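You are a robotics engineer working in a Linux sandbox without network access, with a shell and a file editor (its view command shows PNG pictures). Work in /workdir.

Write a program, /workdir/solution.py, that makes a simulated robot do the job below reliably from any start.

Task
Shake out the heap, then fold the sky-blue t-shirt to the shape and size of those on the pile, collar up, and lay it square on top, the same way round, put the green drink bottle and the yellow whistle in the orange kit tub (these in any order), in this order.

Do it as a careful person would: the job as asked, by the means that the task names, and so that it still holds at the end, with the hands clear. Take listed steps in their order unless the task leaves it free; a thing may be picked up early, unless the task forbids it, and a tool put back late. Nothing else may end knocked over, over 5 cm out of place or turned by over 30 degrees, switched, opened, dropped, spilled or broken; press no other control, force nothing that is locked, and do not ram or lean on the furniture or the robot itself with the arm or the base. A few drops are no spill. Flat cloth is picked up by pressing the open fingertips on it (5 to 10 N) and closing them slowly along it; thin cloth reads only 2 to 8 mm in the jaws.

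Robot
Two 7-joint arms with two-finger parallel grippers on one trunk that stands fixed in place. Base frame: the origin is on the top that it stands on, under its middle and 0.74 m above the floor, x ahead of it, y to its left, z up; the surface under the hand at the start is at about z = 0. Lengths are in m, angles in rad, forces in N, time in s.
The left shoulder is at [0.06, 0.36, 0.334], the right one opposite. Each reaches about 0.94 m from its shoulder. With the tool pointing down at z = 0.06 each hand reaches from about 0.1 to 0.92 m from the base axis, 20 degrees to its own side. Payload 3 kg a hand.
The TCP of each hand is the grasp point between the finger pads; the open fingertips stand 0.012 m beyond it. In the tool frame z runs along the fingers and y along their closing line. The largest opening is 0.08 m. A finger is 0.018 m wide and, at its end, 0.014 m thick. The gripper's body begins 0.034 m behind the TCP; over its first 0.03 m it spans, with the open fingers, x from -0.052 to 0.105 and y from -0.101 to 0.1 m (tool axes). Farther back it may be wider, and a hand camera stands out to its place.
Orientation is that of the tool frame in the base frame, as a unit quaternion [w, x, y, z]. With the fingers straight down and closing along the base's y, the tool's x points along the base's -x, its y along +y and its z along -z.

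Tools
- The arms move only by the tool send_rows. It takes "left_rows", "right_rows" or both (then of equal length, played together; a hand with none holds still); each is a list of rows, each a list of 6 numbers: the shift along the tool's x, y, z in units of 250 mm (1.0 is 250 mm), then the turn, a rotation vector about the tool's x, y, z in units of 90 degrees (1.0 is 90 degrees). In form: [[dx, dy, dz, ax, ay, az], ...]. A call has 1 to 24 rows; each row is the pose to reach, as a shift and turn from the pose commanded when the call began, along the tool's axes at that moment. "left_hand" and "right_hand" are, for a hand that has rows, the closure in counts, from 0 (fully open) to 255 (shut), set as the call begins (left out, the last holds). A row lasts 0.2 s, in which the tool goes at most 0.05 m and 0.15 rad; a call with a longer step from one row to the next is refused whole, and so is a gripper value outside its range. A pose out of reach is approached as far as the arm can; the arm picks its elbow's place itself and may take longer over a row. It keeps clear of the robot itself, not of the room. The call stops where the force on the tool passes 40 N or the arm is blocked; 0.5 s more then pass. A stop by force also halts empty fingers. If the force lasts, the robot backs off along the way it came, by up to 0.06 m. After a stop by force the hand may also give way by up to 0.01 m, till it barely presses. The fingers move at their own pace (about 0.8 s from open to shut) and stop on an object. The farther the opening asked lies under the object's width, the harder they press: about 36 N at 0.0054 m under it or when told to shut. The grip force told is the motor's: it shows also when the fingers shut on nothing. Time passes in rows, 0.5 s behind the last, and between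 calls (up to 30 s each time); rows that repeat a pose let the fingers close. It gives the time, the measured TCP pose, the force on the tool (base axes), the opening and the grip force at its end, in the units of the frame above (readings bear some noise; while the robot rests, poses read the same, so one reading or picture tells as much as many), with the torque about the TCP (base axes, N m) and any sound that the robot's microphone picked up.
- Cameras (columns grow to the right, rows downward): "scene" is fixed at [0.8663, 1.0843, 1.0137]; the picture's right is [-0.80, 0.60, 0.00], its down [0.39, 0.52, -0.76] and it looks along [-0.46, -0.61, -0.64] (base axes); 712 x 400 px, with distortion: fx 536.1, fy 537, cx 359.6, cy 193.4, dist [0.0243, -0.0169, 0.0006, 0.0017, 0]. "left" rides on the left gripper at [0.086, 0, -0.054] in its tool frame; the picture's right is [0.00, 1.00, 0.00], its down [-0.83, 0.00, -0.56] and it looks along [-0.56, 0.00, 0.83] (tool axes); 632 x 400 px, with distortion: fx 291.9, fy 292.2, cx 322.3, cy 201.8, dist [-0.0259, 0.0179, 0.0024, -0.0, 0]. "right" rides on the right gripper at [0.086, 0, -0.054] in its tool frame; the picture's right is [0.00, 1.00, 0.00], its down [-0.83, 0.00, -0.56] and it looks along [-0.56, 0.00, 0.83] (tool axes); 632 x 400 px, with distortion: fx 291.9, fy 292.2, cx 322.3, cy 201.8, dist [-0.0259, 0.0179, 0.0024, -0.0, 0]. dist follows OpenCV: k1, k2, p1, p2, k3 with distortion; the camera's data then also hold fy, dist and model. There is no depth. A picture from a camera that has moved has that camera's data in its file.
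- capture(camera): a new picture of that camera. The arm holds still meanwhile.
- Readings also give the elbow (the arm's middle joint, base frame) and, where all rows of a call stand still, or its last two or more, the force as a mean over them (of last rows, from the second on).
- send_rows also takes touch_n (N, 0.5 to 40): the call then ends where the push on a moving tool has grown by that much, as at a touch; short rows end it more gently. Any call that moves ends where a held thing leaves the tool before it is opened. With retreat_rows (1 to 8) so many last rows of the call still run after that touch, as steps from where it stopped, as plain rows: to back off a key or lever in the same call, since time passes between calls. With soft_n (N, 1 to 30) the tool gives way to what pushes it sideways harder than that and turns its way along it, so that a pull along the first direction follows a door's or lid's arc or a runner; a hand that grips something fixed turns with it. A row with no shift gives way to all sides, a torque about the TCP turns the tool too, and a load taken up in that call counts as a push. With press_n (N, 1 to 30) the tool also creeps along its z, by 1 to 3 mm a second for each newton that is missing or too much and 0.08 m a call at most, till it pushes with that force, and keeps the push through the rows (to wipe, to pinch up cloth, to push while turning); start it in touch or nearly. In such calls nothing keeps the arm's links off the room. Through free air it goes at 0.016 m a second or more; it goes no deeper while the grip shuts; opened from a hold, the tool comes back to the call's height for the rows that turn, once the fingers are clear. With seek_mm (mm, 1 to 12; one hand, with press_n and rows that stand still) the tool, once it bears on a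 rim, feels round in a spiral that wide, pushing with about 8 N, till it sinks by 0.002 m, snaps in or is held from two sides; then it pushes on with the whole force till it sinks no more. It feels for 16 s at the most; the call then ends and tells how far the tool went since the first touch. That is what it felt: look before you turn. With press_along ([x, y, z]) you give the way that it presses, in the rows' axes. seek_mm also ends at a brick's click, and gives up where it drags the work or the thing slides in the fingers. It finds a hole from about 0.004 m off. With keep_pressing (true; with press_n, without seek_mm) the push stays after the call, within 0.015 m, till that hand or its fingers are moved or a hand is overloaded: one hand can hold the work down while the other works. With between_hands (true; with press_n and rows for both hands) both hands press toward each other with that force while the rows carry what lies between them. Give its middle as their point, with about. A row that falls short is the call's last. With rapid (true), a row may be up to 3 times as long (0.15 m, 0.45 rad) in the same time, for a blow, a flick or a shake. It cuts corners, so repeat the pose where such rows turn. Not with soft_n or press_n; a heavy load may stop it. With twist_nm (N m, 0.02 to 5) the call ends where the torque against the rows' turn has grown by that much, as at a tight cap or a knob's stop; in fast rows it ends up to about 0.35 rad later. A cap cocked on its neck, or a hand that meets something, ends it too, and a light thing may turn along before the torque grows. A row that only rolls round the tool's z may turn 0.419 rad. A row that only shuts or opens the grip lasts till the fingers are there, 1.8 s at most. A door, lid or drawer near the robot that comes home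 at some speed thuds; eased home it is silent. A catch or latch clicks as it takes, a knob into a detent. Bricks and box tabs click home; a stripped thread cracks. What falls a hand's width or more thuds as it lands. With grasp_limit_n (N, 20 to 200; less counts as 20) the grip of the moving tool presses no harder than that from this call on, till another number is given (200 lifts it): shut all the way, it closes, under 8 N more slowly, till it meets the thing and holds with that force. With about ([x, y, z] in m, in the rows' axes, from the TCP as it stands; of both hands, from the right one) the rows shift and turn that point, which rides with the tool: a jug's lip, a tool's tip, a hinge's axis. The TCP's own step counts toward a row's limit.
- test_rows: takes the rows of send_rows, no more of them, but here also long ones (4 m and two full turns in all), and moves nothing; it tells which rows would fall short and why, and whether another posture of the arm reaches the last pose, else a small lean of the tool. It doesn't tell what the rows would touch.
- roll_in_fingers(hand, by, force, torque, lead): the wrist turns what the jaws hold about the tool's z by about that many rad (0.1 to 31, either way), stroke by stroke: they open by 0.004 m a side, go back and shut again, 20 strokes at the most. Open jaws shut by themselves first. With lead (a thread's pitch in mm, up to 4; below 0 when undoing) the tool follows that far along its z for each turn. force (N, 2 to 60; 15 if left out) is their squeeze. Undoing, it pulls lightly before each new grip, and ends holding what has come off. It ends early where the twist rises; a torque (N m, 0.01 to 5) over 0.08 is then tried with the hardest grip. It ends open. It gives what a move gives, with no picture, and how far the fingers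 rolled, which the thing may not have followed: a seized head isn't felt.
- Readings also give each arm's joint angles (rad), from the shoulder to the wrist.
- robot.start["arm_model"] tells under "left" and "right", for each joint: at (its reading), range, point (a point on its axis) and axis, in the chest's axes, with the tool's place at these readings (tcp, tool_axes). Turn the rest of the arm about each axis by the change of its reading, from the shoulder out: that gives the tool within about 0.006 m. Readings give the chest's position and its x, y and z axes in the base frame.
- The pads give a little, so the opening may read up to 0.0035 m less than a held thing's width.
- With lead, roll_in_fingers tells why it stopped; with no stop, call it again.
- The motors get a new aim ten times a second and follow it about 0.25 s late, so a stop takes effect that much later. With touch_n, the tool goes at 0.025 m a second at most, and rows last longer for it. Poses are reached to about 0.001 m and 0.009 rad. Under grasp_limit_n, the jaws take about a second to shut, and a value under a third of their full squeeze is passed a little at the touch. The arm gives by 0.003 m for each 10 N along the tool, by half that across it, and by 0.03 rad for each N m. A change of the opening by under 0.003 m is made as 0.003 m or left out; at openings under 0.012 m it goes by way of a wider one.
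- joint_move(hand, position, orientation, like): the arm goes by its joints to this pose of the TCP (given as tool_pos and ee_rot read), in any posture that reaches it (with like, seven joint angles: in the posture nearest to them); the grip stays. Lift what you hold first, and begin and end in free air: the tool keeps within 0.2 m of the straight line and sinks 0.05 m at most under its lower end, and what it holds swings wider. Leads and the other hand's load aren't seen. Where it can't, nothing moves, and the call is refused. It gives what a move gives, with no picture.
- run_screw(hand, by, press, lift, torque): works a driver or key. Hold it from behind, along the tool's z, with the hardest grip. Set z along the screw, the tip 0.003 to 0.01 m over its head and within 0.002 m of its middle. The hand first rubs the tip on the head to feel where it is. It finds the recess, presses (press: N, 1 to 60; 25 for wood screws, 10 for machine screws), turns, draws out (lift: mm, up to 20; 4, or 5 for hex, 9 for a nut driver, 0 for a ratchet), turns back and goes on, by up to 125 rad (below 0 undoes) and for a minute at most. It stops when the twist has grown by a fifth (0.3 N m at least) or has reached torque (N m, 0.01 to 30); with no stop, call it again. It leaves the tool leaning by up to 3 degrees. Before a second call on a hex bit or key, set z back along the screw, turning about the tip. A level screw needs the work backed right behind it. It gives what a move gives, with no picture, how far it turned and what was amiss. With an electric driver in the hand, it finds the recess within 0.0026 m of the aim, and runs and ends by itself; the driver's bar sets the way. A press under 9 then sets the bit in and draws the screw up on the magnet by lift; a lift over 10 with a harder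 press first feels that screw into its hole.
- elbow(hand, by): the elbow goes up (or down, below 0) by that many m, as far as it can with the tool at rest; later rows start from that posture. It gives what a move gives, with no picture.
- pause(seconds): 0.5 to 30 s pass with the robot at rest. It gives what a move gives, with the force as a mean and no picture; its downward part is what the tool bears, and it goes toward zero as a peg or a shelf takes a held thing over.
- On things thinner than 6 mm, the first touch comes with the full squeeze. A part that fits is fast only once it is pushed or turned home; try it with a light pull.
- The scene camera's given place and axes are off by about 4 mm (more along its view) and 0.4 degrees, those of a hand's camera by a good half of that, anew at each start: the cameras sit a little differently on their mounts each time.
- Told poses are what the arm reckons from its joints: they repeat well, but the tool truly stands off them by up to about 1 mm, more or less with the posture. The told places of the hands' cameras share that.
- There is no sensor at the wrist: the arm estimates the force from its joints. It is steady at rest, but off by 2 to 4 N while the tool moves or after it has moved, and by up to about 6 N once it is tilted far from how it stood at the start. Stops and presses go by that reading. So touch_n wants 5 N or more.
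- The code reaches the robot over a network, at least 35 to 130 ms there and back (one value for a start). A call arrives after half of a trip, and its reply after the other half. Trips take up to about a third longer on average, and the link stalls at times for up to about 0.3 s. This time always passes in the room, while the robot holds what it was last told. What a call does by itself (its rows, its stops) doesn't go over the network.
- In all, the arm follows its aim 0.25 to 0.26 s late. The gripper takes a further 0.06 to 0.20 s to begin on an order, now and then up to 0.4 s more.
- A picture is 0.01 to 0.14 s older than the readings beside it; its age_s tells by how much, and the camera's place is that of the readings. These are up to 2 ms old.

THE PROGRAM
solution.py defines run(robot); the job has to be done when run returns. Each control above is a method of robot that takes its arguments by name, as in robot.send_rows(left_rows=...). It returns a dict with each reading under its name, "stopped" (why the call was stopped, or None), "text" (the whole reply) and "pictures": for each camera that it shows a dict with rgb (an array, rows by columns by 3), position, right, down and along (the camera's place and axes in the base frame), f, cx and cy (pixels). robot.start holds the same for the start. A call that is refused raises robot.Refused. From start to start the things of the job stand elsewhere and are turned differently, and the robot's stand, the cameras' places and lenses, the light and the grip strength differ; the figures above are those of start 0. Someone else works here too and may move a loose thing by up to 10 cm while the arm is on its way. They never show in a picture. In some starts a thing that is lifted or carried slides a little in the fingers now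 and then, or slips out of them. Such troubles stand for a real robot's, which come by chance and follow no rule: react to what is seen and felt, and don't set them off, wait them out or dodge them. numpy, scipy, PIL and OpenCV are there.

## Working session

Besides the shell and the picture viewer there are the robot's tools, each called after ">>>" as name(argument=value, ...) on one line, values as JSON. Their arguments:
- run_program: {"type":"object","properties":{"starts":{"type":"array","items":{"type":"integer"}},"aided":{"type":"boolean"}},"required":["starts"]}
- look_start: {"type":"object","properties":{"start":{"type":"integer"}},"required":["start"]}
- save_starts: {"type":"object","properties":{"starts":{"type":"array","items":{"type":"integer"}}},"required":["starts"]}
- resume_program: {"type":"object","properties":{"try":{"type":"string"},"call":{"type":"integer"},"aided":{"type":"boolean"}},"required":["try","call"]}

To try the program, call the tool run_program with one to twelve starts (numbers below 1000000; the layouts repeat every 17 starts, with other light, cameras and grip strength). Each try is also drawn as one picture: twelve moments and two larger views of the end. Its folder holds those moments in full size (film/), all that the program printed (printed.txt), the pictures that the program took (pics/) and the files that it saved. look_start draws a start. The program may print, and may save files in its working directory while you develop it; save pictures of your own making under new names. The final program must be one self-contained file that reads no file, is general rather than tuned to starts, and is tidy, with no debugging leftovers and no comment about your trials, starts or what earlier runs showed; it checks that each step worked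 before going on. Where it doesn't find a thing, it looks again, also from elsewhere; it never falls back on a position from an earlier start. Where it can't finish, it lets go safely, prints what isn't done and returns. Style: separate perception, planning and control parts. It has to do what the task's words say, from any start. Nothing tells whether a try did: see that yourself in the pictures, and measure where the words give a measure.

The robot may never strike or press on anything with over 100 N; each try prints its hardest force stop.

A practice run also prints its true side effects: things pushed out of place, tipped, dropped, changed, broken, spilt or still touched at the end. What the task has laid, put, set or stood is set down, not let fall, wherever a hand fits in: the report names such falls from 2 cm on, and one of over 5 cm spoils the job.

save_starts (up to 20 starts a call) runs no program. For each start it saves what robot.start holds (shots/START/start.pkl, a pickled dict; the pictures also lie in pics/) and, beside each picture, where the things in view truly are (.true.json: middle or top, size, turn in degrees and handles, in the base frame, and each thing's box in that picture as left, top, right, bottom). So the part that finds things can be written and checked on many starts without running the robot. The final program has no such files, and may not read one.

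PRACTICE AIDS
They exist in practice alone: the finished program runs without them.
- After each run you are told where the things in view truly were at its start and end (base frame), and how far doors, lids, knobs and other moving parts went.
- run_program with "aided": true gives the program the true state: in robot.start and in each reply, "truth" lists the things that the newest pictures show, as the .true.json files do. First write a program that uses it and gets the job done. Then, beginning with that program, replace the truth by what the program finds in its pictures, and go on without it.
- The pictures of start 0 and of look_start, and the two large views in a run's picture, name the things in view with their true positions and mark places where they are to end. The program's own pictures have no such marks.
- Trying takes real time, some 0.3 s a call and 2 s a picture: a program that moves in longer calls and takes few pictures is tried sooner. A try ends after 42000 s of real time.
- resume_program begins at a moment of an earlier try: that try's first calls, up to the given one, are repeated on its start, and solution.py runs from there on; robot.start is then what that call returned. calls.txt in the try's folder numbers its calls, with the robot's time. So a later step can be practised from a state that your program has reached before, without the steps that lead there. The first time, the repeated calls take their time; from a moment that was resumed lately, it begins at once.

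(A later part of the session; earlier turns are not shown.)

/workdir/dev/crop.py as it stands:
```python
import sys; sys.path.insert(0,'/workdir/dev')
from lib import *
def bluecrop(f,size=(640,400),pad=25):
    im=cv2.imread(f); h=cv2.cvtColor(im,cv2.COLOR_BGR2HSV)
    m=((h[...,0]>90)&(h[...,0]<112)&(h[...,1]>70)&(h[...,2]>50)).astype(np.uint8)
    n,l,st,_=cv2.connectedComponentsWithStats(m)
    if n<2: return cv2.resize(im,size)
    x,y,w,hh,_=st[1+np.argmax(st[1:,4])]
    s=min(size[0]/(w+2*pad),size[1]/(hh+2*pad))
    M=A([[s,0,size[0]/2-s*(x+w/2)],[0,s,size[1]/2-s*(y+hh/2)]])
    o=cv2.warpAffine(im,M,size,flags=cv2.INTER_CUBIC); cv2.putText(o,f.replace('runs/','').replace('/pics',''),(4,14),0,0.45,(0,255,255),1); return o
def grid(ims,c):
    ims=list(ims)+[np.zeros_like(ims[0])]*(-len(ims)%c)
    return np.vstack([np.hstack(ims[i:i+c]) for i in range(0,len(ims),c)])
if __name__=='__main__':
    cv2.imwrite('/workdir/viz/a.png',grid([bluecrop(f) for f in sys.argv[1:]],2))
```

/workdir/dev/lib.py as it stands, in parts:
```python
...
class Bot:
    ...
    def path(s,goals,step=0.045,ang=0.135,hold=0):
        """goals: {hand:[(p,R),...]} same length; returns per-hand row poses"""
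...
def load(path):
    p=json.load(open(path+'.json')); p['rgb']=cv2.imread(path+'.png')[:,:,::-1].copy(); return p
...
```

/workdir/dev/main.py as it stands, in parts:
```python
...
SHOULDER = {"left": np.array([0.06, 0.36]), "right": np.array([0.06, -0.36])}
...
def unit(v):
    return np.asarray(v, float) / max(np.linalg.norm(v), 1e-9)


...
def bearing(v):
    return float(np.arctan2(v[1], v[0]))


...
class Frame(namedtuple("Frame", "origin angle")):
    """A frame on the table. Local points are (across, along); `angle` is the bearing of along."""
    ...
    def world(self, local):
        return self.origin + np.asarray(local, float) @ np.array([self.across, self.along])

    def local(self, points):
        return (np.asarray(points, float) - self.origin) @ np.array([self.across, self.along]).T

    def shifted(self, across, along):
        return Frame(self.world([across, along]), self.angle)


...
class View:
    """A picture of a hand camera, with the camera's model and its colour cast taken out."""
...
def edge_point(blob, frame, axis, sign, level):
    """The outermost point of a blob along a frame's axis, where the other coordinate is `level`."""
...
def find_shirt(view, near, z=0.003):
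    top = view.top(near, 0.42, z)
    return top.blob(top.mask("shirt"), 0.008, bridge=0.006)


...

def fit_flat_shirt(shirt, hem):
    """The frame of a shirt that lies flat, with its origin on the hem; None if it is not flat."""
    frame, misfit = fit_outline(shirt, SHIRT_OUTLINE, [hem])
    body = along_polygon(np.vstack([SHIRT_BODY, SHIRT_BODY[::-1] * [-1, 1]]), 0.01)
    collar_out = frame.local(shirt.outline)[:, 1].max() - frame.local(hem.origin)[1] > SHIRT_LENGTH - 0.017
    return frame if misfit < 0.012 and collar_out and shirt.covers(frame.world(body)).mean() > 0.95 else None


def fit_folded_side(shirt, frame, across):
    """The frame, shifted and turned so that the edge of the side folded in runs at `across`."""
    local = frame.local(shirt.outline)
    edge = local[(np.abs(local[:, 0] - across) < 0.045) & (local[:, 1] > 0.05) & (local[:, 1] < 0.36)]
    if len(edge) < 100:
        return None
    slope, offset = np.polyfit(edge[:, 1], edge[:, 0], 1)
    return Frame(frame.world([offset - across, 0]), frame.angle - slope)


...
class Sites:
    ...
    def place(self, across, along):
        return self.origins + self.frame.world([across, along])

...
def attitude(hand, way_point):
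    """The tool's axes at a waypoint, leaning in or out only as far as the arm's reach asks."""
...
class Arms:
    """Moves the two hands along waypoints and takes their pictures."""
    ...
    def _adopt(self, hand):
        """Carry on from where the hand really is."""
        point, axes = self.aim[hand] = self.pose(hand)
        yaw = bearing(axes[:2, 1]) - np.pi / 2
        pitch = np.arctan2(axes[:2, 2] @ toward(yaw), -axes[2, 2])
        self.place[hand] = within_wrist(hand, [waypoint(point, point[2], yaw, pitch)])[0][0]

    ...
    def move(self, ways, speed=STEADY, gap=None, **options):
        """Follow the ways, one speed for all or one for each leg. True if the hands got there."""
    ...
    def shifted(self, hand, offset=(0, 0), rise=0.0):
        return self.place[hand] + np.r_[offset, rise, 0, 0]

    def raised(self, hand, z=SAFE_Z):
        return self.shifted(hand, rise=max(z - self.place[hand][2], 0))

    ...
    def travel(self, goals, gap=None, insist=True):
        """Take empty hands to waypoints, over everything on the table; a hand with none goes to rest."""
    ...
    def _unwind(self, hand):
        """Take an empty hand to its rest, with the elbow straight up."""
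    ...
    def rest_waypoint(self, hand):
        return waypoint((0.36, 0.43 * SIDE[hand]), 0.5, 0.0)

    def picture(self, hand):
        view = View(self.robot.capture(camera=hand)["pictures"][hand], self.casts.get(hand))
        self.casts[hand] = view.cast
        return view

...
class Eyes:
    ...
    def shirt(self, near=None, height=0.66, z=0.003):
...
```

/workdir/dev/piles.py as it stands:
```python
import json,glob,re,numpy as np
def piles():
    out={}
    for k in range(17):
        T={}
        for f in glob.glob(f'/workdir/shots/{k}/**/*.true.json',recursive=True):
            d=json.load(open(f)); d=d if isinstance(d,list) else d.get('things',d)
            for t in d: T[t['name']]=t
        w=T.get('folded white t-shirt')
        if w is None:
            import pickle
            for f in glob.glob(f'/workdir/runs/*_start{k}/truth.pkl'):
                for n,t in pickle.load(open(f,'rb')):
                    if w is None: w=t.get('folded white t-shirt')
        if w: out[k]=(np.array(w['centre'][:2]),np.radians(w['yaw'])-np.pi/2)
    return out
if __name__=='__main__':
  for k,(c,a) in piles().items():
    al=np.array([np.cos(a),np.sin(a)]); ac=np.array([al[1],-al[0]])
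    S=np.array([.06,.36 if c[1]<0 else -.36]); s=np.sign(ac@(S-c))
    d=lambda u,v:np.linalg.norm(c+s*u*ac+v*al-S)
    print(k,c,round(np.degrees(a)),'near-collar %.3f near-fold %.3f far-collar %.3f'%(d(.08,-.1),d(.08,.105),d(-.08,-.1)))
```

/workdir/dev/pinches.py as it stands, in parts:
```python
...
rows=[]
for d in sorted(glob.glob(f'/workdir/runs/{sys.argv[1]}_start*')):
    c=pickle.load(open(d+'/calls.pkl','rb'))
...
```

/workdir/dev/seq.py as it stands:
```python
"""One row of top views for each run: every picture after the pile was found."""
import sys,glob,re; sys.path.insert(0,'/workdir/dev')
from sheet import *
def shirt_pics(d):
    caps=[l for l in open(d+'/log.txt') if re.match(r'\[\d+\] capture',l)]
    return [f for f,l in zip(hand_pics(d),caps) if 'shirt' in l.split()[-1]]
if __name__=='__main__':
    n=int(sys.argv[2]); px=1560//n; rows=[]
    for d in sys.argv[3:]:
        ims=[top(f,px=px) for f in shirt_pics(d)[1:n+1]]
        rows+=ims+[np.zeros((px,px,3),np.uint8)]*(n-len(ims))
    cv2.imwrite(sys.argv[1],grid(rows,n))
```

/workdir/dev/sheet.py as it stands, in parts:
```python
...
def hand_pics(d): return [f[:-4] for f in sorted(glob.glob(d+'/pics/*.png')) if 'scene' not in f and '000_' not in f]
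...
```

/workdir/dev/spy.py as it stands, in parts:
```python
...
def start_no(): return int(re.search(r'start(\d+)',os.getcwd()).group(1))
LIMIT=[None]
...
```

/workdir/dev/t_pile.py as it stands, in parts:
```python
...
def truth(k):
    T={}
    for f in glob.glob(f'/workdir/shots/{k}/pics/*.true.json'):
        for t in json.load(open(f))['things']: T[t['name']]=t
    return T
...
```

```bash
cd /workdir; cat > solution.py <<'EOF'
import sys; sys.path.insert(0,'/workdir/dev')
from spy import *
import main as M, pickle
from scipy.spatial.transform import Rotation
@logged
def run(robot):
    LIMIT[0]=900
    arms=M.Arms(robot); arms.travel({},0.02)
    def jm(h,pos,quat,like):
        try: arms.reading=robot.joint_move(hand=h,position=[float(v) for v in pos],orientation=[float(v) for v in quat],like=[float(v) for v in like])
        except robot.Refused as e: print('REFUSED',e)
        arms._adopt(h); print('     q',np.round(arms.reading[h+'_joint angles'],2))
    def rec(run,n,h):
        r=pickle.load(open(f'/workdir/runs/{run}/calls.pkl','rb'))[n][2]; return np.array(r[h+'_tool_pos']),r[h+'_ee_rot'],r[h+'_joint angles']
    if start_no()==0:
        p,o,q=rec('017_start5',44,'right')
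        for how in ('raise','elbow','out','joint'):
            print('####',how)
            arms._unwind('right')
            jm('right',p+[0.03,0.015,0.06],o,q); arms.move({'right':[np.r_[p[:2]+[0.03,0.015],0.03,arms.place['right'][3:]],np.r_[p,arms.place['right'][3:]]]})
            if how=='elbow':
                try: arms.reading=robot.elbow(hand='right',by=0.2); arms._adopt('right')
                except robot.Refused as e: print('REFUSED',e)
            if how=='out': print(arms.move({'right':[arms.shifted('right',0.1*M.unit(p[:2]-M.SHOULDER['right']),0.03)]}))
            if how=='joint':
                x,y,z,w=Rotation.from_matrix(M.attitude('right',arms.rest_waypoint('right'))).as_quat(); jm('right',arms.rest_waypoint('right')[:3],(w,x,y,z),M.REST_POSTURE)
            print('RAISED',arms.move({'right':[arms.raised('right',0.25)]},M.FAST))
            if arms.place['right'][2]<0.12: arms.move({'right':[arms.shifted('right',(0.1,0.05),0.03),arms.shifted('right',(0.15,0.05),0.2)]})
    else:
        for run,n in (('017_start5',38),('017_start12',70),('017_start4',94),('017_start1',55)):
            print('####',run)
            for h in M.HANDS: arms._unwind(h)
            for h in M.HANDS:
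                p,o,q=rec(run,n,h); jm(h,p+[0,0,0.03],o,q)
            for h in M.HANDS:
                p,o,q=rec(run,n,h); b=M.bearing(p[:2]-M.SHOULDER[h])
                if abs(q[2])>1.1: jm(h,p+[0,0,0.03],o,[b,0,0,2.3,0,0.8,b-arms.place[h][3]])
            arms.move({h:[arms.shifted(h,rise=-0.12)] for h in M.HANDS})
            arms.move({h:[arms.shifted(h,rise=0.2)] for h in M.HANDS}); arms.travel({},insist=False)
EOF
```

```text
(no output)
```

>>> run_program(starts=[0,15], aided=true)

```text
start 0: the program ran to its end; ended at 46 s after 24 calls; force stops 0; side effects: none; picture: runs/018_start0/film.png
truly, at the start (base frame, m): sky-blue t-shirt middle [0.371, 0.65, 0.032], its own corners (two of the hem, then the upper outer ends) [[0.368, 0.571, 0.001], [0.367, 0.643, 0.001], [0.474, 0.69, 0.001], [0.289, 0.602, 0.001]], the middle of its top edge [0.401, 0.731, 0.005], 21% lying open; green drink bottle middle [0.243, 0.091, 0.07], turned 150.0 degrees; tub top [0.137, -0.11, 0.012], turned -90.0 degrees; yellow whistle middle [0.251, -0.194, 0.018], turned -34.0 degrees; folded white t-shirt middle [0.106, 0.566, 0.039], turned -89.0 degrees; folded blue t-shirt middle [0.104, 0.57, 0.018], turned -91.0 degrees; shirt board middle [0.103, 0.569, 0.004], turned -90.0 degrees
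truly, at the end (base frame, m): sky-blue t-shirt middle [0.371, 0.65, 0.032], its own corners (two of the hem, then the upper outer ends) [[0.368, 0.571, 0.001], [0.367, 0.643, 0.001], [0.474, 0.69, 0.001], [0.289, 0.602, 0.001]], the middle of its top edge [0.401, 0.731, 0.005], 21% lying open; green drink bottle middle [0.243, 0.091, 0.07], turned 150.0 degrees; tub top [0.137, -0.11, 0.012], turned -90.0 degrees; yellow whistle middle [0.251, -0.194, 0.018], turned -34.0 degrees
ok

start 15: the program ran to its end; ended at 94 s after 42 calls; force stops 0; side effects: none; picture: runs/018_start15/film.png
truly, at the start (base frame, m): sky-blue t-shirt middle [0.308, 0.635, 0.032], its own corners (two of the hem, then the upper outer ends) [[0.312, 0.556, 0.001], [0.304, 0.628, 0.001], [0.407, 0.684, 0.001], [0.231, 0.58, 0.001]], the middle of its top edge [0.331, 0.719, 0.005], 21% lying open; green drink bottle middle [0.205, -0.109, 0.078], turned -85.0 degrees; tub top [0.092, -0.168, 0.012], turned -85.0 degrees; yellow whistle middle [0.217, -0.243, 0.018], turned -50.0 degrees
truly, at the end (base frame, m): sky-blue t-shirt middle [0.308, 0.635, 0.032], its own corners (two of the hem, then the upper outer ends) [[0.312, 0.556, 0.001], [0.304, 0.628, 0.001], [0.407, 0.684, 0.001], [0.231, 0.58, 0.001]], the middle of its top edge [0.331, 0.719, 0.005], 21% lying open; green drink bottle middle [0.205, -0.109, 0.078], turned -85.0 degrees; tub top [0.092, -0.168, 0.012], turned -85.0 degrees; yellow whistle middle [0.217, -0.243, 0.018], turned -50.0 degrees
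ok
```

```bash
cd /workdir; for k in 0 15; do grep -v "^ *h0" runs/018_start$k/log.txt | sed -E 's/F=\[[^]]*\] //g; s/g=[0-9.]+ //g; s/hand out of reach, approached as far as the arm can//' | cut -c1-170; done | grep -v "_unwind t=.*R=\[ 0.36\|_unwind t=.*L=\[0.36"
```

```text
[1] travel t=2.6 real=9 L=[0.36 0.43 0.5 ] q=-0.5 -0.8 0.2 R=[ 0.36 -0.43  0.5 ] q=0.2 -0.8 -0.2
#### raise
REFUSED it found no way there; nothing moved
     q [-0.23 -0.78  0.    2.33  0.    1.59 -0.23]
[4] _run_code/<module> t=8.6 real=27 R=[ 0.287 -0.21   0.028] q=0.2 0.2 0.2
[5] _run_code/<module> t=11.1 real=35 R=[ 0.289 -0.209  0.25 ] q=0.2 -0.9 0.5
RAISED True
#### elbow
[6] <module>/_unwind t=12.6 real=40 R=[ 0.287 -0.21   0.25 ] q=0.2 -0.9 0.5
[7] _run_code/<module>/_unwind t=14.6 real=45 R=[ 0.359 -0.43   0.5  ] q=-0.2 -0.8 -0.0 joint_move
REFUSED it found no way there; nothing moved
     q [-0.23 -0.78 -0.    2.33  0.    1.59 -0.23]
[8] _run_code/<module> t=18.3 real=57 R=[ 0.285 -0.212  0.027] q=0.2 0.2 0.2
[9] _run_module_as_main/_run_code/<module> t=19.1 real=60 R=[ 0.286 -0.212  0.027] q=0.2 0.2 0.2 elbow
      ['right : row 1']
[10] _run_code/<module> t=21.2 real=67 R=[ 0.285 -0.211  0.25 ] q=0.1 -0.9 0.5
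RAISED True
#### out
[11] <module>/_unwind t=21.9 real=70 R=[ 0.285 -0.211  0.25 ] q=0.1 -0.9 0.5
REFUSED it found no way there; nothing moved
     q [-0.23 -0.78  0.    2.33  0.    1.59 -0.23]
[13] _run_code/<module> t=27.6 real=88 R=[ 0.286 -0.21   0.028] q=0.2 0.2 0.2
[14] _run_code/<module> t=28.7 real=93 R=[ 0.369 -0.154  0.057] q=0.0 0.2 0.4
True
[15] _run_code/<module> t=30.1 real=96 R=[ 0.37  -0.155  0.25 ] q=0.0 -0.5 0.6
RAISED True
#### joint
[16] <module>/_unwind t=30.9 real=99 R=[ 0.37  -0.155  0.25 ] q=0.0 -0.5 0.6
[18] _run_code/<module>/jm t=37.7 real=118 R=[ 0.318 -0.195  0.087] q=1.9 -0.9 -1.7 joint_move
     q [ 1.89 -0.86 -1.66  2.83 -1.29  0.94 -1.99]
[19] _run_code/<module> t=39.6 real=123 R=[ 0.287 -0.21   0.027] q=2.5 -0.4 -2.3
[20] _run_code/<module>/jm t=44.7 real=137 R=[ 0.36 -0.43  0.5 ] q=-0.2 -0.8 0.0 joint_move
     q [-0.23 -0.77  0.    2.33 -0.    1.59 -0.23]
[21] _run_code/<module> t=45.5 real=140 R=[ 0.36 -0.43  0.5 ] q=-0.2 -0.8 0.0
RAISED True
[1] travel t=2.8 real=8 L=[0.36  0.431 0.5  ] q=-0.3 -0.8 0.0 R=[ 0.362 -0.429  0.5  ] q=0.1 -0.8 -0.2
#### 017_start5
[2] <module>/_unwind t=4.3 real=13 L=[0.359 0.43  0.5  ] q=-0.3 -0.8 0.0
[3] _run_code/<module>/_unwind t=5.2 real=16 L=[0.359 0.43  0.5  ] q=-0.2 -0.8 0.0 joint_move
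[6] _run_code/<module>/jm t=11.3 real=35 L=[0.345 0.067 0.159] q=-0.6 -0.8 1.5 joint_move
     q [-0.62 -0.79  1.52  2.61  1.07  0.94  0.32]
[7] _run_code/<module>/jm t=15.3 real=48 R=[ 0.422 -0.212  0.16 ] q=1.5 -0.3 -1.2 joint_move
     q [ 1.48 -0.3  -1.18  2.73 -0.5   0.6  -2.66]
[8] _run_code/<module>/jm t=16.1 real=50 L=[0.345 0.067 0.159] q=-0.6 -0.7 1.5 joint_move
     q [-0.61 -0.74  1.52  2.61  1.03  0.91  0.35]
[9] _run_code/<module>/jm t=18.2 real=55 R=[ 0.421 -0.212  0.161] q=0.7 -0.1 -0.4 joint_move
     q [ 0.74 -0.15 -0.38  2.75 -0.11  0.53 -2.94]
[10] _run_code/<module> t=19.4 real=60 L=[0.344 0.068 0.039] q=-1.0 -0.8 2.0 R=[ 0.42  -0.212  0.041] q=0.7 0.3 -0.2
[11] _run_code/<module> t=20.9 real=65 L=[0.344 0.067 0.239] q=-0.4 -0.8 1.2 R=[ 0.422 -0.213  0.241] q=0.8 -0.4 -0.4
[12] travel t=24.1 real=75 L=[0.36  0.43  0.501] q=-0.6 -0.8 0.2 R=[ 0.362 -0.431  0.499] q=-0.3 -0.8 0.0
#### 017_start12
[17] _run_code/<module>/jm t=31.3 real=99 L=[ 0.634 -0.119  0.157] q=0.5 0.8 0.2 joint_move
     q [ 0.54  0.82  0.19  1.3  -0.06  1.02 -1.44]
[18] _run_code/<module>/jm t=35.9 real=113 R=[ 0.542 -0.253  0.16 ] q=2.1 -0.3 -1.9 joint_move
     q [ 2.08 -0.34 -1.92  2.45 -0.48  0.56 -0.46]
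[19] _run_code/<module>/jm t=39.5 real=125 R=[ 0.542 -0.253  0.16 ] q=0.4 0.1 -0.2 joint_move
     q [ 0.44  0.11 -0.22  2.46  0.19  0.51 -0.94]
[20] _run_code/<module> t=40.6 real=130 L=[ 0.634 -0.119  0.037] q=0.6 1.0 0.2 R=[ 0.542 -0.254  0.04 ] q=0.3 0.4 -0.0
[21] _run_code/<module> t=42.2 real=134 L=[ 0.634 -0.118  0.238] q=0.5 0.7 0.2 R=[ 0.542 -0.254  0.24 ] q=0.4 -0.1 -0.2
[22] travel t=45.0 real=142 L=[0.364 0.433 0.498] q=-0.1 -0.8 -0.1 R=[ 0.359 -0.429  0.5  ] q=0.0 -0.8 -0.1
#### 017_start4
[25] <module>/_unwind t=47.5 real=151 R=[ 0.359 -0.429  0.5  ] q=0.0 -0.8 -0.1
[27] _run_code/<module>/jm t=52.4 real=166 L=[0.402 0.034 0.161] q=-1.0 -0.4 1.8 joint_move
     q [-1.03 -0.36  1.8   2.45  0.71  0.74 -2.08]
[28] _run_code/<module>/jm t=55.6 real=177 R=[ 0.288 -0.092  0.16 ] q=1.3 -0.3 -0.6 joint_move
     q [ 1.32 -0.3  -0.55  2.92 -0.39  0.42  0.3 ]
[29] _run_code/<module>/jm t=59.2 real=189 L=[0.402 0.034 0.16 ] q=-0.8 1.4 1.6 joint_move
     q [-0.78  1.37  1.59  2.37 -1.35  1.36 -0.74]
[30] _run_code/<module> t=61.1 real=195 L=[0.401 0.033 0.04 ] q=-0.7 1.4 1.3 R=[ 0.288 -0.092  0.04 ] q=1.1 0.3 -0.0
[31] _run_code/<module> t=63.3 real=202 L=[0.401 0.034 0.24 ] q=-0.8 1.3 1.8 R=[ 0.288 -0.092  0.239] q=1.4 -0.6 -0.6
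[32] travel t=65.9 real=211 L=[0.358 0.43  0.499] q=-2.0 1.3 2.5 R=[ 0.36  -0.431  0.498] q=0.8 -1.0 -0.6
#### 017_start1
[33] <module>/_unwind t=66.7 real=215 L=[0.359 0.43  0.499] q=-2.0 1.3 2.5
[37] _run_code/<module>/jm t=79.6 real=258 L=[ 0.603 -0.033  0.158] q=-1.9 -0.7 2.4 joint_move
     q [-1.92 -0.7   2.44  1.7   0.53  0.95 -2.33]
[38] _run_code/<module>/jm t=82.8 real=267 R=[ 0.3   -0.182  0.16 ] q=1.1 -0.5 -0.6 joint_move
     q [ 1.14 -0.46 -0.62  2.98 -0.44  0.66  0.44]
[39] _run_code/<module>/jm t=87.5 real=280 L=[ 0.602 -0.034  0.158] q=-0.3 1.3 1.5 joint_move
     q [-0.35  1.34  1.45  1.63 -1.35  1.44 -1.38]
[40] _run_code/<module> t=89.0 real=285 L=[ 0.602 -0.033  0.039] q=-0.3 1.4 1.3 R=[ 0.301 -0.183  0.04 ] q=1.3 0.2 -0.4
[41] _run_code/<module> t=91.1 real=291 L=[ 0.603 -0.033  0.239] q=-0.3 1.2 1.5 R=[ 0.3   -0.183  0.24 ] q=1.2 -0.8 -0.6
[42] travel t=93.9 real=298 L=[0.362 0.43  0.502] q=-2.0 1.2 2.5 R=[ 0.359 -0.43   0.5  ] q=0.8 -1.0 -0.6
```

```bash
cd /workdir; cat dev/sheet.py | head -50; cat > dev/folds.py <<'E'
"""Collar and edges through the folds, in the frame of the flat shirt."""
import sys,pickle,re,glob; sys.path.insert(0,'/workdir/dev')
from seq import *
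import main as M
np.set_printoptions(precision=3,suppress=True,linewidth=200)
def caps(d):
    L=[l for l in open(d+'/log.txt') if re.match(r'\[\d+\] capture',l)]; T=dict(pickle.load(open(d+'/truth.pkl','rb')))
    return [(f,l.split()[-1],T[int(re.match(r'\[(\d+)',l).group(1))]) for f,l in zip(hand_pics(d),L)]
def frames(d,name):
    return [M.Frame(np.array([float(a),float(b)]),float(c)) for a,b,c in re.findall(name+r' Frame\(origin=array\(\[ *(\S+?) *, *(\S+?) *\]\), angle=np.float64\((\S+?)\)',open(d+'/log.txt').read())]
def blob(C,i,z=0.004):
    cast=load(C[0][0]).cast; t=C[i][2]['sky-blue t-shirt']
    return M.find_shirt(load(C[i][0],cast),np.array(t['centre'][:2]),z),t
if __name__=='__main__':
  for d in sorted(glob.glob(f'/workdir/runs/{sys.argv[1]}_start*')):
    C=caps(d); I=[i for i,c in enumerate(C) if 'fold/' in c[1]]; F=frames(d,'fit_flat_shirt')
    if len(I)<2: continue
    print(d[-7:],'angle %.0f'%np.degrees(F[-1].angle),'shift by 1st',F[-1].local(frames(d,'fit_folded_side')[0].world([[0,0],[0,.4]]))[:,0])
    for i in [I[0]-1]+I[:2]:
        b,t=blob(C,i); 
        print('   neck',F[-1].local(t['neck'][:2]),'edges',*[np.array([F[-1].local(M.edge_point(b,F[-1],0,s,v))[0] for v in (.02,.12,.22,.3,.37,.40)]) for s in (1,-1)])
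E
python3 dev/folds.py 017
```

```text
import sys,glob; sys.path.insert(0,'/workdir/dev')
from lib import *
from crop import grid
def hand_pics(d): return [f[:-4] for f in sorted(glob.glob(d+'/pics/*.png')) if 'scene' not in f and '000_' not in f]
def top(f,size=0.62,px=460,z=0.005,c=None):
    p=load(f)
    if c is None:
        h=cv2.cvtColor(p['rgb'],cv2.COLOR_RGB2HSV); m=((h[...,0]>90)&(h[...,0]<112)&(h[...,1]>60)&(h[...,2]>50)).astype(np.uint8)
        n,l,st,ce=cv2.connectedComponentsWithStats(m); 
        if n<2: return np.zeros((px,px,3),np.uint8)
        x,y,w,hh,_=st[1+np.argmax(st[1:,4])]; c=on_plane(p,[[x+w/2,y+hh/2]])[0]
    r=size/px; im=ortho(p,z,(c[0]-size/2,c[0]+size/2-1e-9),(c[1]-size/2,c[1]+size/2-1e-9),r)[:px,:px,::-1].copy()
    cv2.putText(im,f.replace('/workdir/','').replace('runs/','').replace('/pics',''),(4,14),0,0.45,(0,255,255),1); return im
if __name__=='__main__':
    i=int(sys.argv[1]); cv2.imwrite(sys.argv[2],grid([top(hand_pics(d)[i],px=360) for d in sys.argv[3:]],4))
```

```bash
cd /workdir; cat dev/lib.py | head -30; grep -n "def view\|View(" dev/t_*.py dev/piles.py | head -5;  grep -E "capture" runs/017_start2/log.txt | cut -c1-100 | head -30; grep "fit_flat_shirt F\|fit_folded" runs/017_start2/log.txt
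```

```text
import time, json, pickle
import numpy as np, cv2
from scipy.spatial.transform import Rotation as Rot, Slerp
A=np.array
def unit(v):
    v=np.asarray(v,float); return v/np.linalg.norm(v)
def frame(z,y):
    z=unit(z); y=np.asarray(y,float); y=unit(y-z*(y@z))
    return np.column_stack([np.cross(y,z),y,z])
def down(yaw=0.,pitch=0.):
    """fingers down; yaw about vertical; pitch>0 tips the fingers toward the heading"""
    return Rot.from_euler('ZY',[yaw,-pitch]).as_matrix()@np.diag([-1.,1,-1])
def gapc(g): return int(round(np.clip(255*(1-g/0.08),0,255)))
class Bot:
    def __init__(s,robot):
        s.r=robot; s.last=robot.start; s.t0=time.time(); s.n=0; s.truth=robot.start.get('truth')
        if 'left_tool_pos' not in s.last:
            s.last=robot.pause(seconds=0.5)
    def pose(s,h):
        q=s.last[h+'_ee_rot']
        return A(s.last[h+'_tool_pos'],float),Rot.from_quat([q[1],q[2],q[3],q[0]]).as_matrix()
    def note(s,r,tag=''):
        s.n+=1
        if 'left_tool_pos' in r: s.last=r
        if r.get('truth'): s.truth=r['truth']
        l=s.last
        print(f"[{s.n}] {tag} t={l['t']} real={time.time()-s.t0:.0f} stop={r.get('stopped')} L={l['left_tool_pos']} F={l['left_force']} g={l['left_finger_gap']} R={l['right_tool_pos']} F={l['right_force']} g={l['right_finger_gap']}",flush=True)
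        extra=[x for x in r['text'].split('\n') if not x.startswith(('left_','right_','chest','t:','left joints','right joints','taken'))]
        if extra: print('     ',extra,flush=True)
    def shirt(s):
dev/t_perc.py:10:def views(d):
dev/t_perc.py:13:        h=f.split('_')[-1]; v=View(load(f),cast.get(h)); cast[h]=v.cast; v.name=f; out.append(v)
[2] capture left <module>/survey/picture
[3] capture right <module>/survey/picture
[5] capture left tub/look/picture
[7] capture left item/look/picture
[11] capture left park_bottle/_transfer/picture
[20] capture left park_bottle/survey/picture
[21] capture right park_bottle/survey/picture
[23] capture right pile/look/picture
[25] capture right shirt/look/picture
[37] capture right shirt/look/picture
[47] capture right shirt/look/picture
[57] capture right shirt/look/picture
[64] capture right shirt/look/picture
[71] capture right shirt/look/picture
[80] capture right pile/look/picture
[88] capture right pile/look/picture
[90] capture left shirt/look/picture
[101] capture right shirt/look/picture
[107] capture right shirt/look/picture
[109] capture left pack/_put_in_tub/survey/picture
[110] capture right pack/_put_in_tub/survey/picture
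[112] capture left tub/look/picture
[114] capture left item/look/picture
[118] capture left pack/_put_in_tub/_transfer/picture
[128] capture left pack/_put_in_tub/look/picture
[130] capture left pack/_put_in_tub/survey/picture
[131] capture right pack/_put_in_tub/survey/picture
[133] capture left tub/look/picture
[135] capture left item/look/picture
[139] capture left pack/_put_in_tub/_transfer/picture
  >> fit_flat_shirt Frame(origin=array([0.27 , 0.046]), angle=np.float64(-0.5445581733010769))
  >> fit_folded_side Frame(origin=array([0.276, 0.056]), angle=np.float64(-0.5639584904009854))
  >> fit_folded_side Frame(origin=array([0.272, 0.051]), angle=np.float64(-0.6450091263505134))
```

```bash
cd /workdir; cat > dev/folds.py <<'E'
"""Collar and edges through the folds, in the frame of the flat shirt."""
import sys,pickle,re,glob; sys.path.insert(0,'/workdir/dev')
from seq import *
import main as M
np.set_printoptions(precision=3,suppress=True,linewidth=200)
def caps(d):
    """(view, caller, truth, log text that follows) for every picture."""
    parts=re.split(r'(?m)^\[(\d+)\] capture (\w+) (\S+)\n',open(d+'/log.txt').read())[1:]; T=dict(pickle.load(open(d+'/truth.pkl','rb'))); cast={}; out=[]
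    for k,f in enumerate(hand_pics(d)[:len(parts)//4]):
        n,h,who,text=parts[4*k:4*k+4]; v=M.View(load(f),cast.get(h)); cast[h]=v.cast; v.name=f; out.append((v,who,T[int(n)],text.split('\n[')[0]))
    return out
def frames(text,name):
    return [M.Frame(np.array([float(a),float(b)]),float(c)) for a,b,c in re.findall(name+r' Frame\(origin=array\(\[ *(\S+?) *, *(\S+?) *\]\), angle=np.float64\((\S+?)\)',text)]
def blob(c,z=0.004):
    t=c[2]['sky-blue t-shirt']; return M.find_shirt(c[0],np.array(t['centre'][:2]),z),t
if __name__=='__main__':
  for d in sorted(glob.glob(f'/workdir/runs/{sys.argv[1]}_start*')):
    C=caps(d); I=[c for c in C if frames(c[3],'fit_flat_shirt') or frames(c[3],'fit_folded_side')][-3:]
    if len(I)<3: continue
    F=frames(I[0][3],'fit_flat_shirt')[0]
    print(d[-7:],'angle %.0f'%np.degrees(F.angle),'shift by 1st',F.local(frames(I[1][3],'fit_folded_side')[0].world([[0,0],[0,.4]]))[:,0])
    for c in I:
        b,t=blob(c)
        print('   neck',F.local(t['neck'][:2]),*[np.array([F.local(M.edge_point(b,F,0,s,v))[0] for v in (.02,.12,.22,.3,.37,.40)]) for s in (1,-1)])
E
python3 dev/folds.py 017
```

```text
_start1 angle 29 shift by 1st [ 0.004 -0.022]
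   neck [-0.004  0.425] [0.16  0.158 0.16  0.187 0.174 0.13 ] [-0.16  -0.156 -0.161 -0.184 -0.189 -0.135]
   neck [-0.014  0.425] [0.083 0.086 0.082 0.074 0.067 0.064] [-0.159 -0.159 -0.164 -0.186 -0.188 -0.133]
   neck [0.015 0.425] [0.085 0.089 0.089 0.088 0.091 0.091] [-0.081 -0.087 -0.089 -0.088 -0.084 -0.081]
start10 angle -29 shift by 1st [-0.002  0.002]
   neck [-0.012  0.425] [0.151 0.157 0.158 0.202 0.152 0.108] [-0.152 -0.158 -0.161 -0.182 -0.162 -0.137]
   neck [-0.011  0.424] [0.083 0.09  0.09  0.09  0.09  0.089] [-0.152 -0.159 -0.161 -0.182 -0.163 -0.139]
   neck [-0.014  0.421] [0.098 0.103 0.102 0.098 0.094 0.09 ] [-0.068 -0.072 -0.072 -0.069 -0.094 -0.092]
start12 angle -27 shift by 1st [-0.003  0.001]
   neck [-0.008  0.427] [0.162 0.156 0.16  0.203 0.174 0.129] [-0.159 -0.154 -0.161 -0.19  -0.181 -0.14 ]
   neck [-0.007  0.426] [0.08  0.091 0.093 0.091 0.09  0.09 ] [-0.161 -0.159 -0.164 -0.191 -0.181 -0.138]
   neck [0.036 0.423] [0.091 0.11  0.119 0.124 0.131 0.129] [-0.086 -0.084 -0.074 -0.061 -0.054 -0.051]
start15 angle -137 shift by 1st [ 0.006 -0.038]
   neck [-0.003  0.432] [0.161 0.159 0.162 0.196 0.178 0.136] [-0.16  -0.159 -0.162 -0.185 -0.178 -0.136]
   neck [-0.034  0.43 ] [0.085 0.083 0.074 0.063 0.052 0.052] [-0.158 -0.159 -0.164 -0.187 -0.184 -0.141]
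   neck [-0.03   0.426] [0.087 0.089 0.079 0.068 0.059 0.058] [-0.085 -0.088 -0.087 -0.08  -0.084 -0.085]
_start2 angle -31 shift by 1st [-0.012 -0.004]
   neck [-0.01   0.428] [0.163 0.159 0.16  0.219 0.185 0.147] [-0.162 -0.16  -0.163 -0.197 -0.191 -0.144]
   neck [-0.008  0.425] [0.078 0.083 0.086 0.084 0.086 0.088] [-0.158 -0.161 -0.163 -0.197 -0.189 -0.142]
   neck [0.027 0.421] [0.083 0.099 0.11  0.114 0.121 0.122] [-0.085 -0.087 -0.077 -0.067 -0.058 -0.052]
_start3 angle -32 shift by 1st [-0.009  0.005]
   neck [-0.015  0.425] [0.159 0.156 0.159 0.22  0.187 0.141] [-0.16  -0.157 -0.161 -0.186 -0.182 -0.144]
   neck [-0.014  0.424] [0.075 0.086 0.091 0.091 0.092 0.096] [-0.158 -0.158 -0.162 -0.186 -0.182 -0.149]
   neck [0.014 0.421] [0.09  0.104 0.111 0.115 0.121 0.125] [-0.079 -0.077 -0.069 -0.061 -0.051 -0.046]
_start4 angle -30 shift by 1st [-0.02  0.01]
   neck [-0.015  0.431] [0.161 0.156 0.156 0.22  0.177 0.118] [-0.159 -0.158 -0.158 -0.193 -0.181 -0.134]
   neck [-0.013  0.429] [0.067 0.08  0.089 0.091 0.094 0.091] [-0.166 -0.163 -0.162 -0.193 -0.182 -0.134]
   neck [0.032 0.425] [0.073 0.098 0.115 0.125 0.136 0.11 ] [-0.107 -0.096 -0.075 -0.056 -0.043 -0.033]
_start6 angle -31 shift by 1st [-0.031 -0.006]
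   neck [-0.     0.426] [0.162 0.157 0.158 0.188 0.175 0.133] [-0.16  -0.154 -0.157 -0.185 -0.167 -0.128]
   neck [-0.     0.425] [0.045 0.068 0.076 0.077 0.076 0.076] [-0.176 -0.166 -0.161 -0.185 -0.168 -0.127]
   neck [0.043 0.419] [0.053 0.087 0.105 0.113 0.118 0.118] [-0.098 -0.096 -0.079 -0.065 -0.059 -0.049]
_start7 angle 21 shift by 1st [-0.005 -0.001]
   neck [0.003 0.429] [0.161 0.158 0.161 0.191 0.174 0.134] [-0.159 -0.161 -0.163 -0.19  -0.177 -0.146]
   neck [0.008 0.427] [0.085 0.087 0.087 0.089 0.093 0.093] [-0.156 -0.157 -0.159 -0.189 -0.173 -0.137]
   neck [0.038 0.425] [0.097 0.103 0.108 0.114 0.12  0.122] [-0.075 -0.079 -0.073 -0.066 -0.062 -0.061]
```

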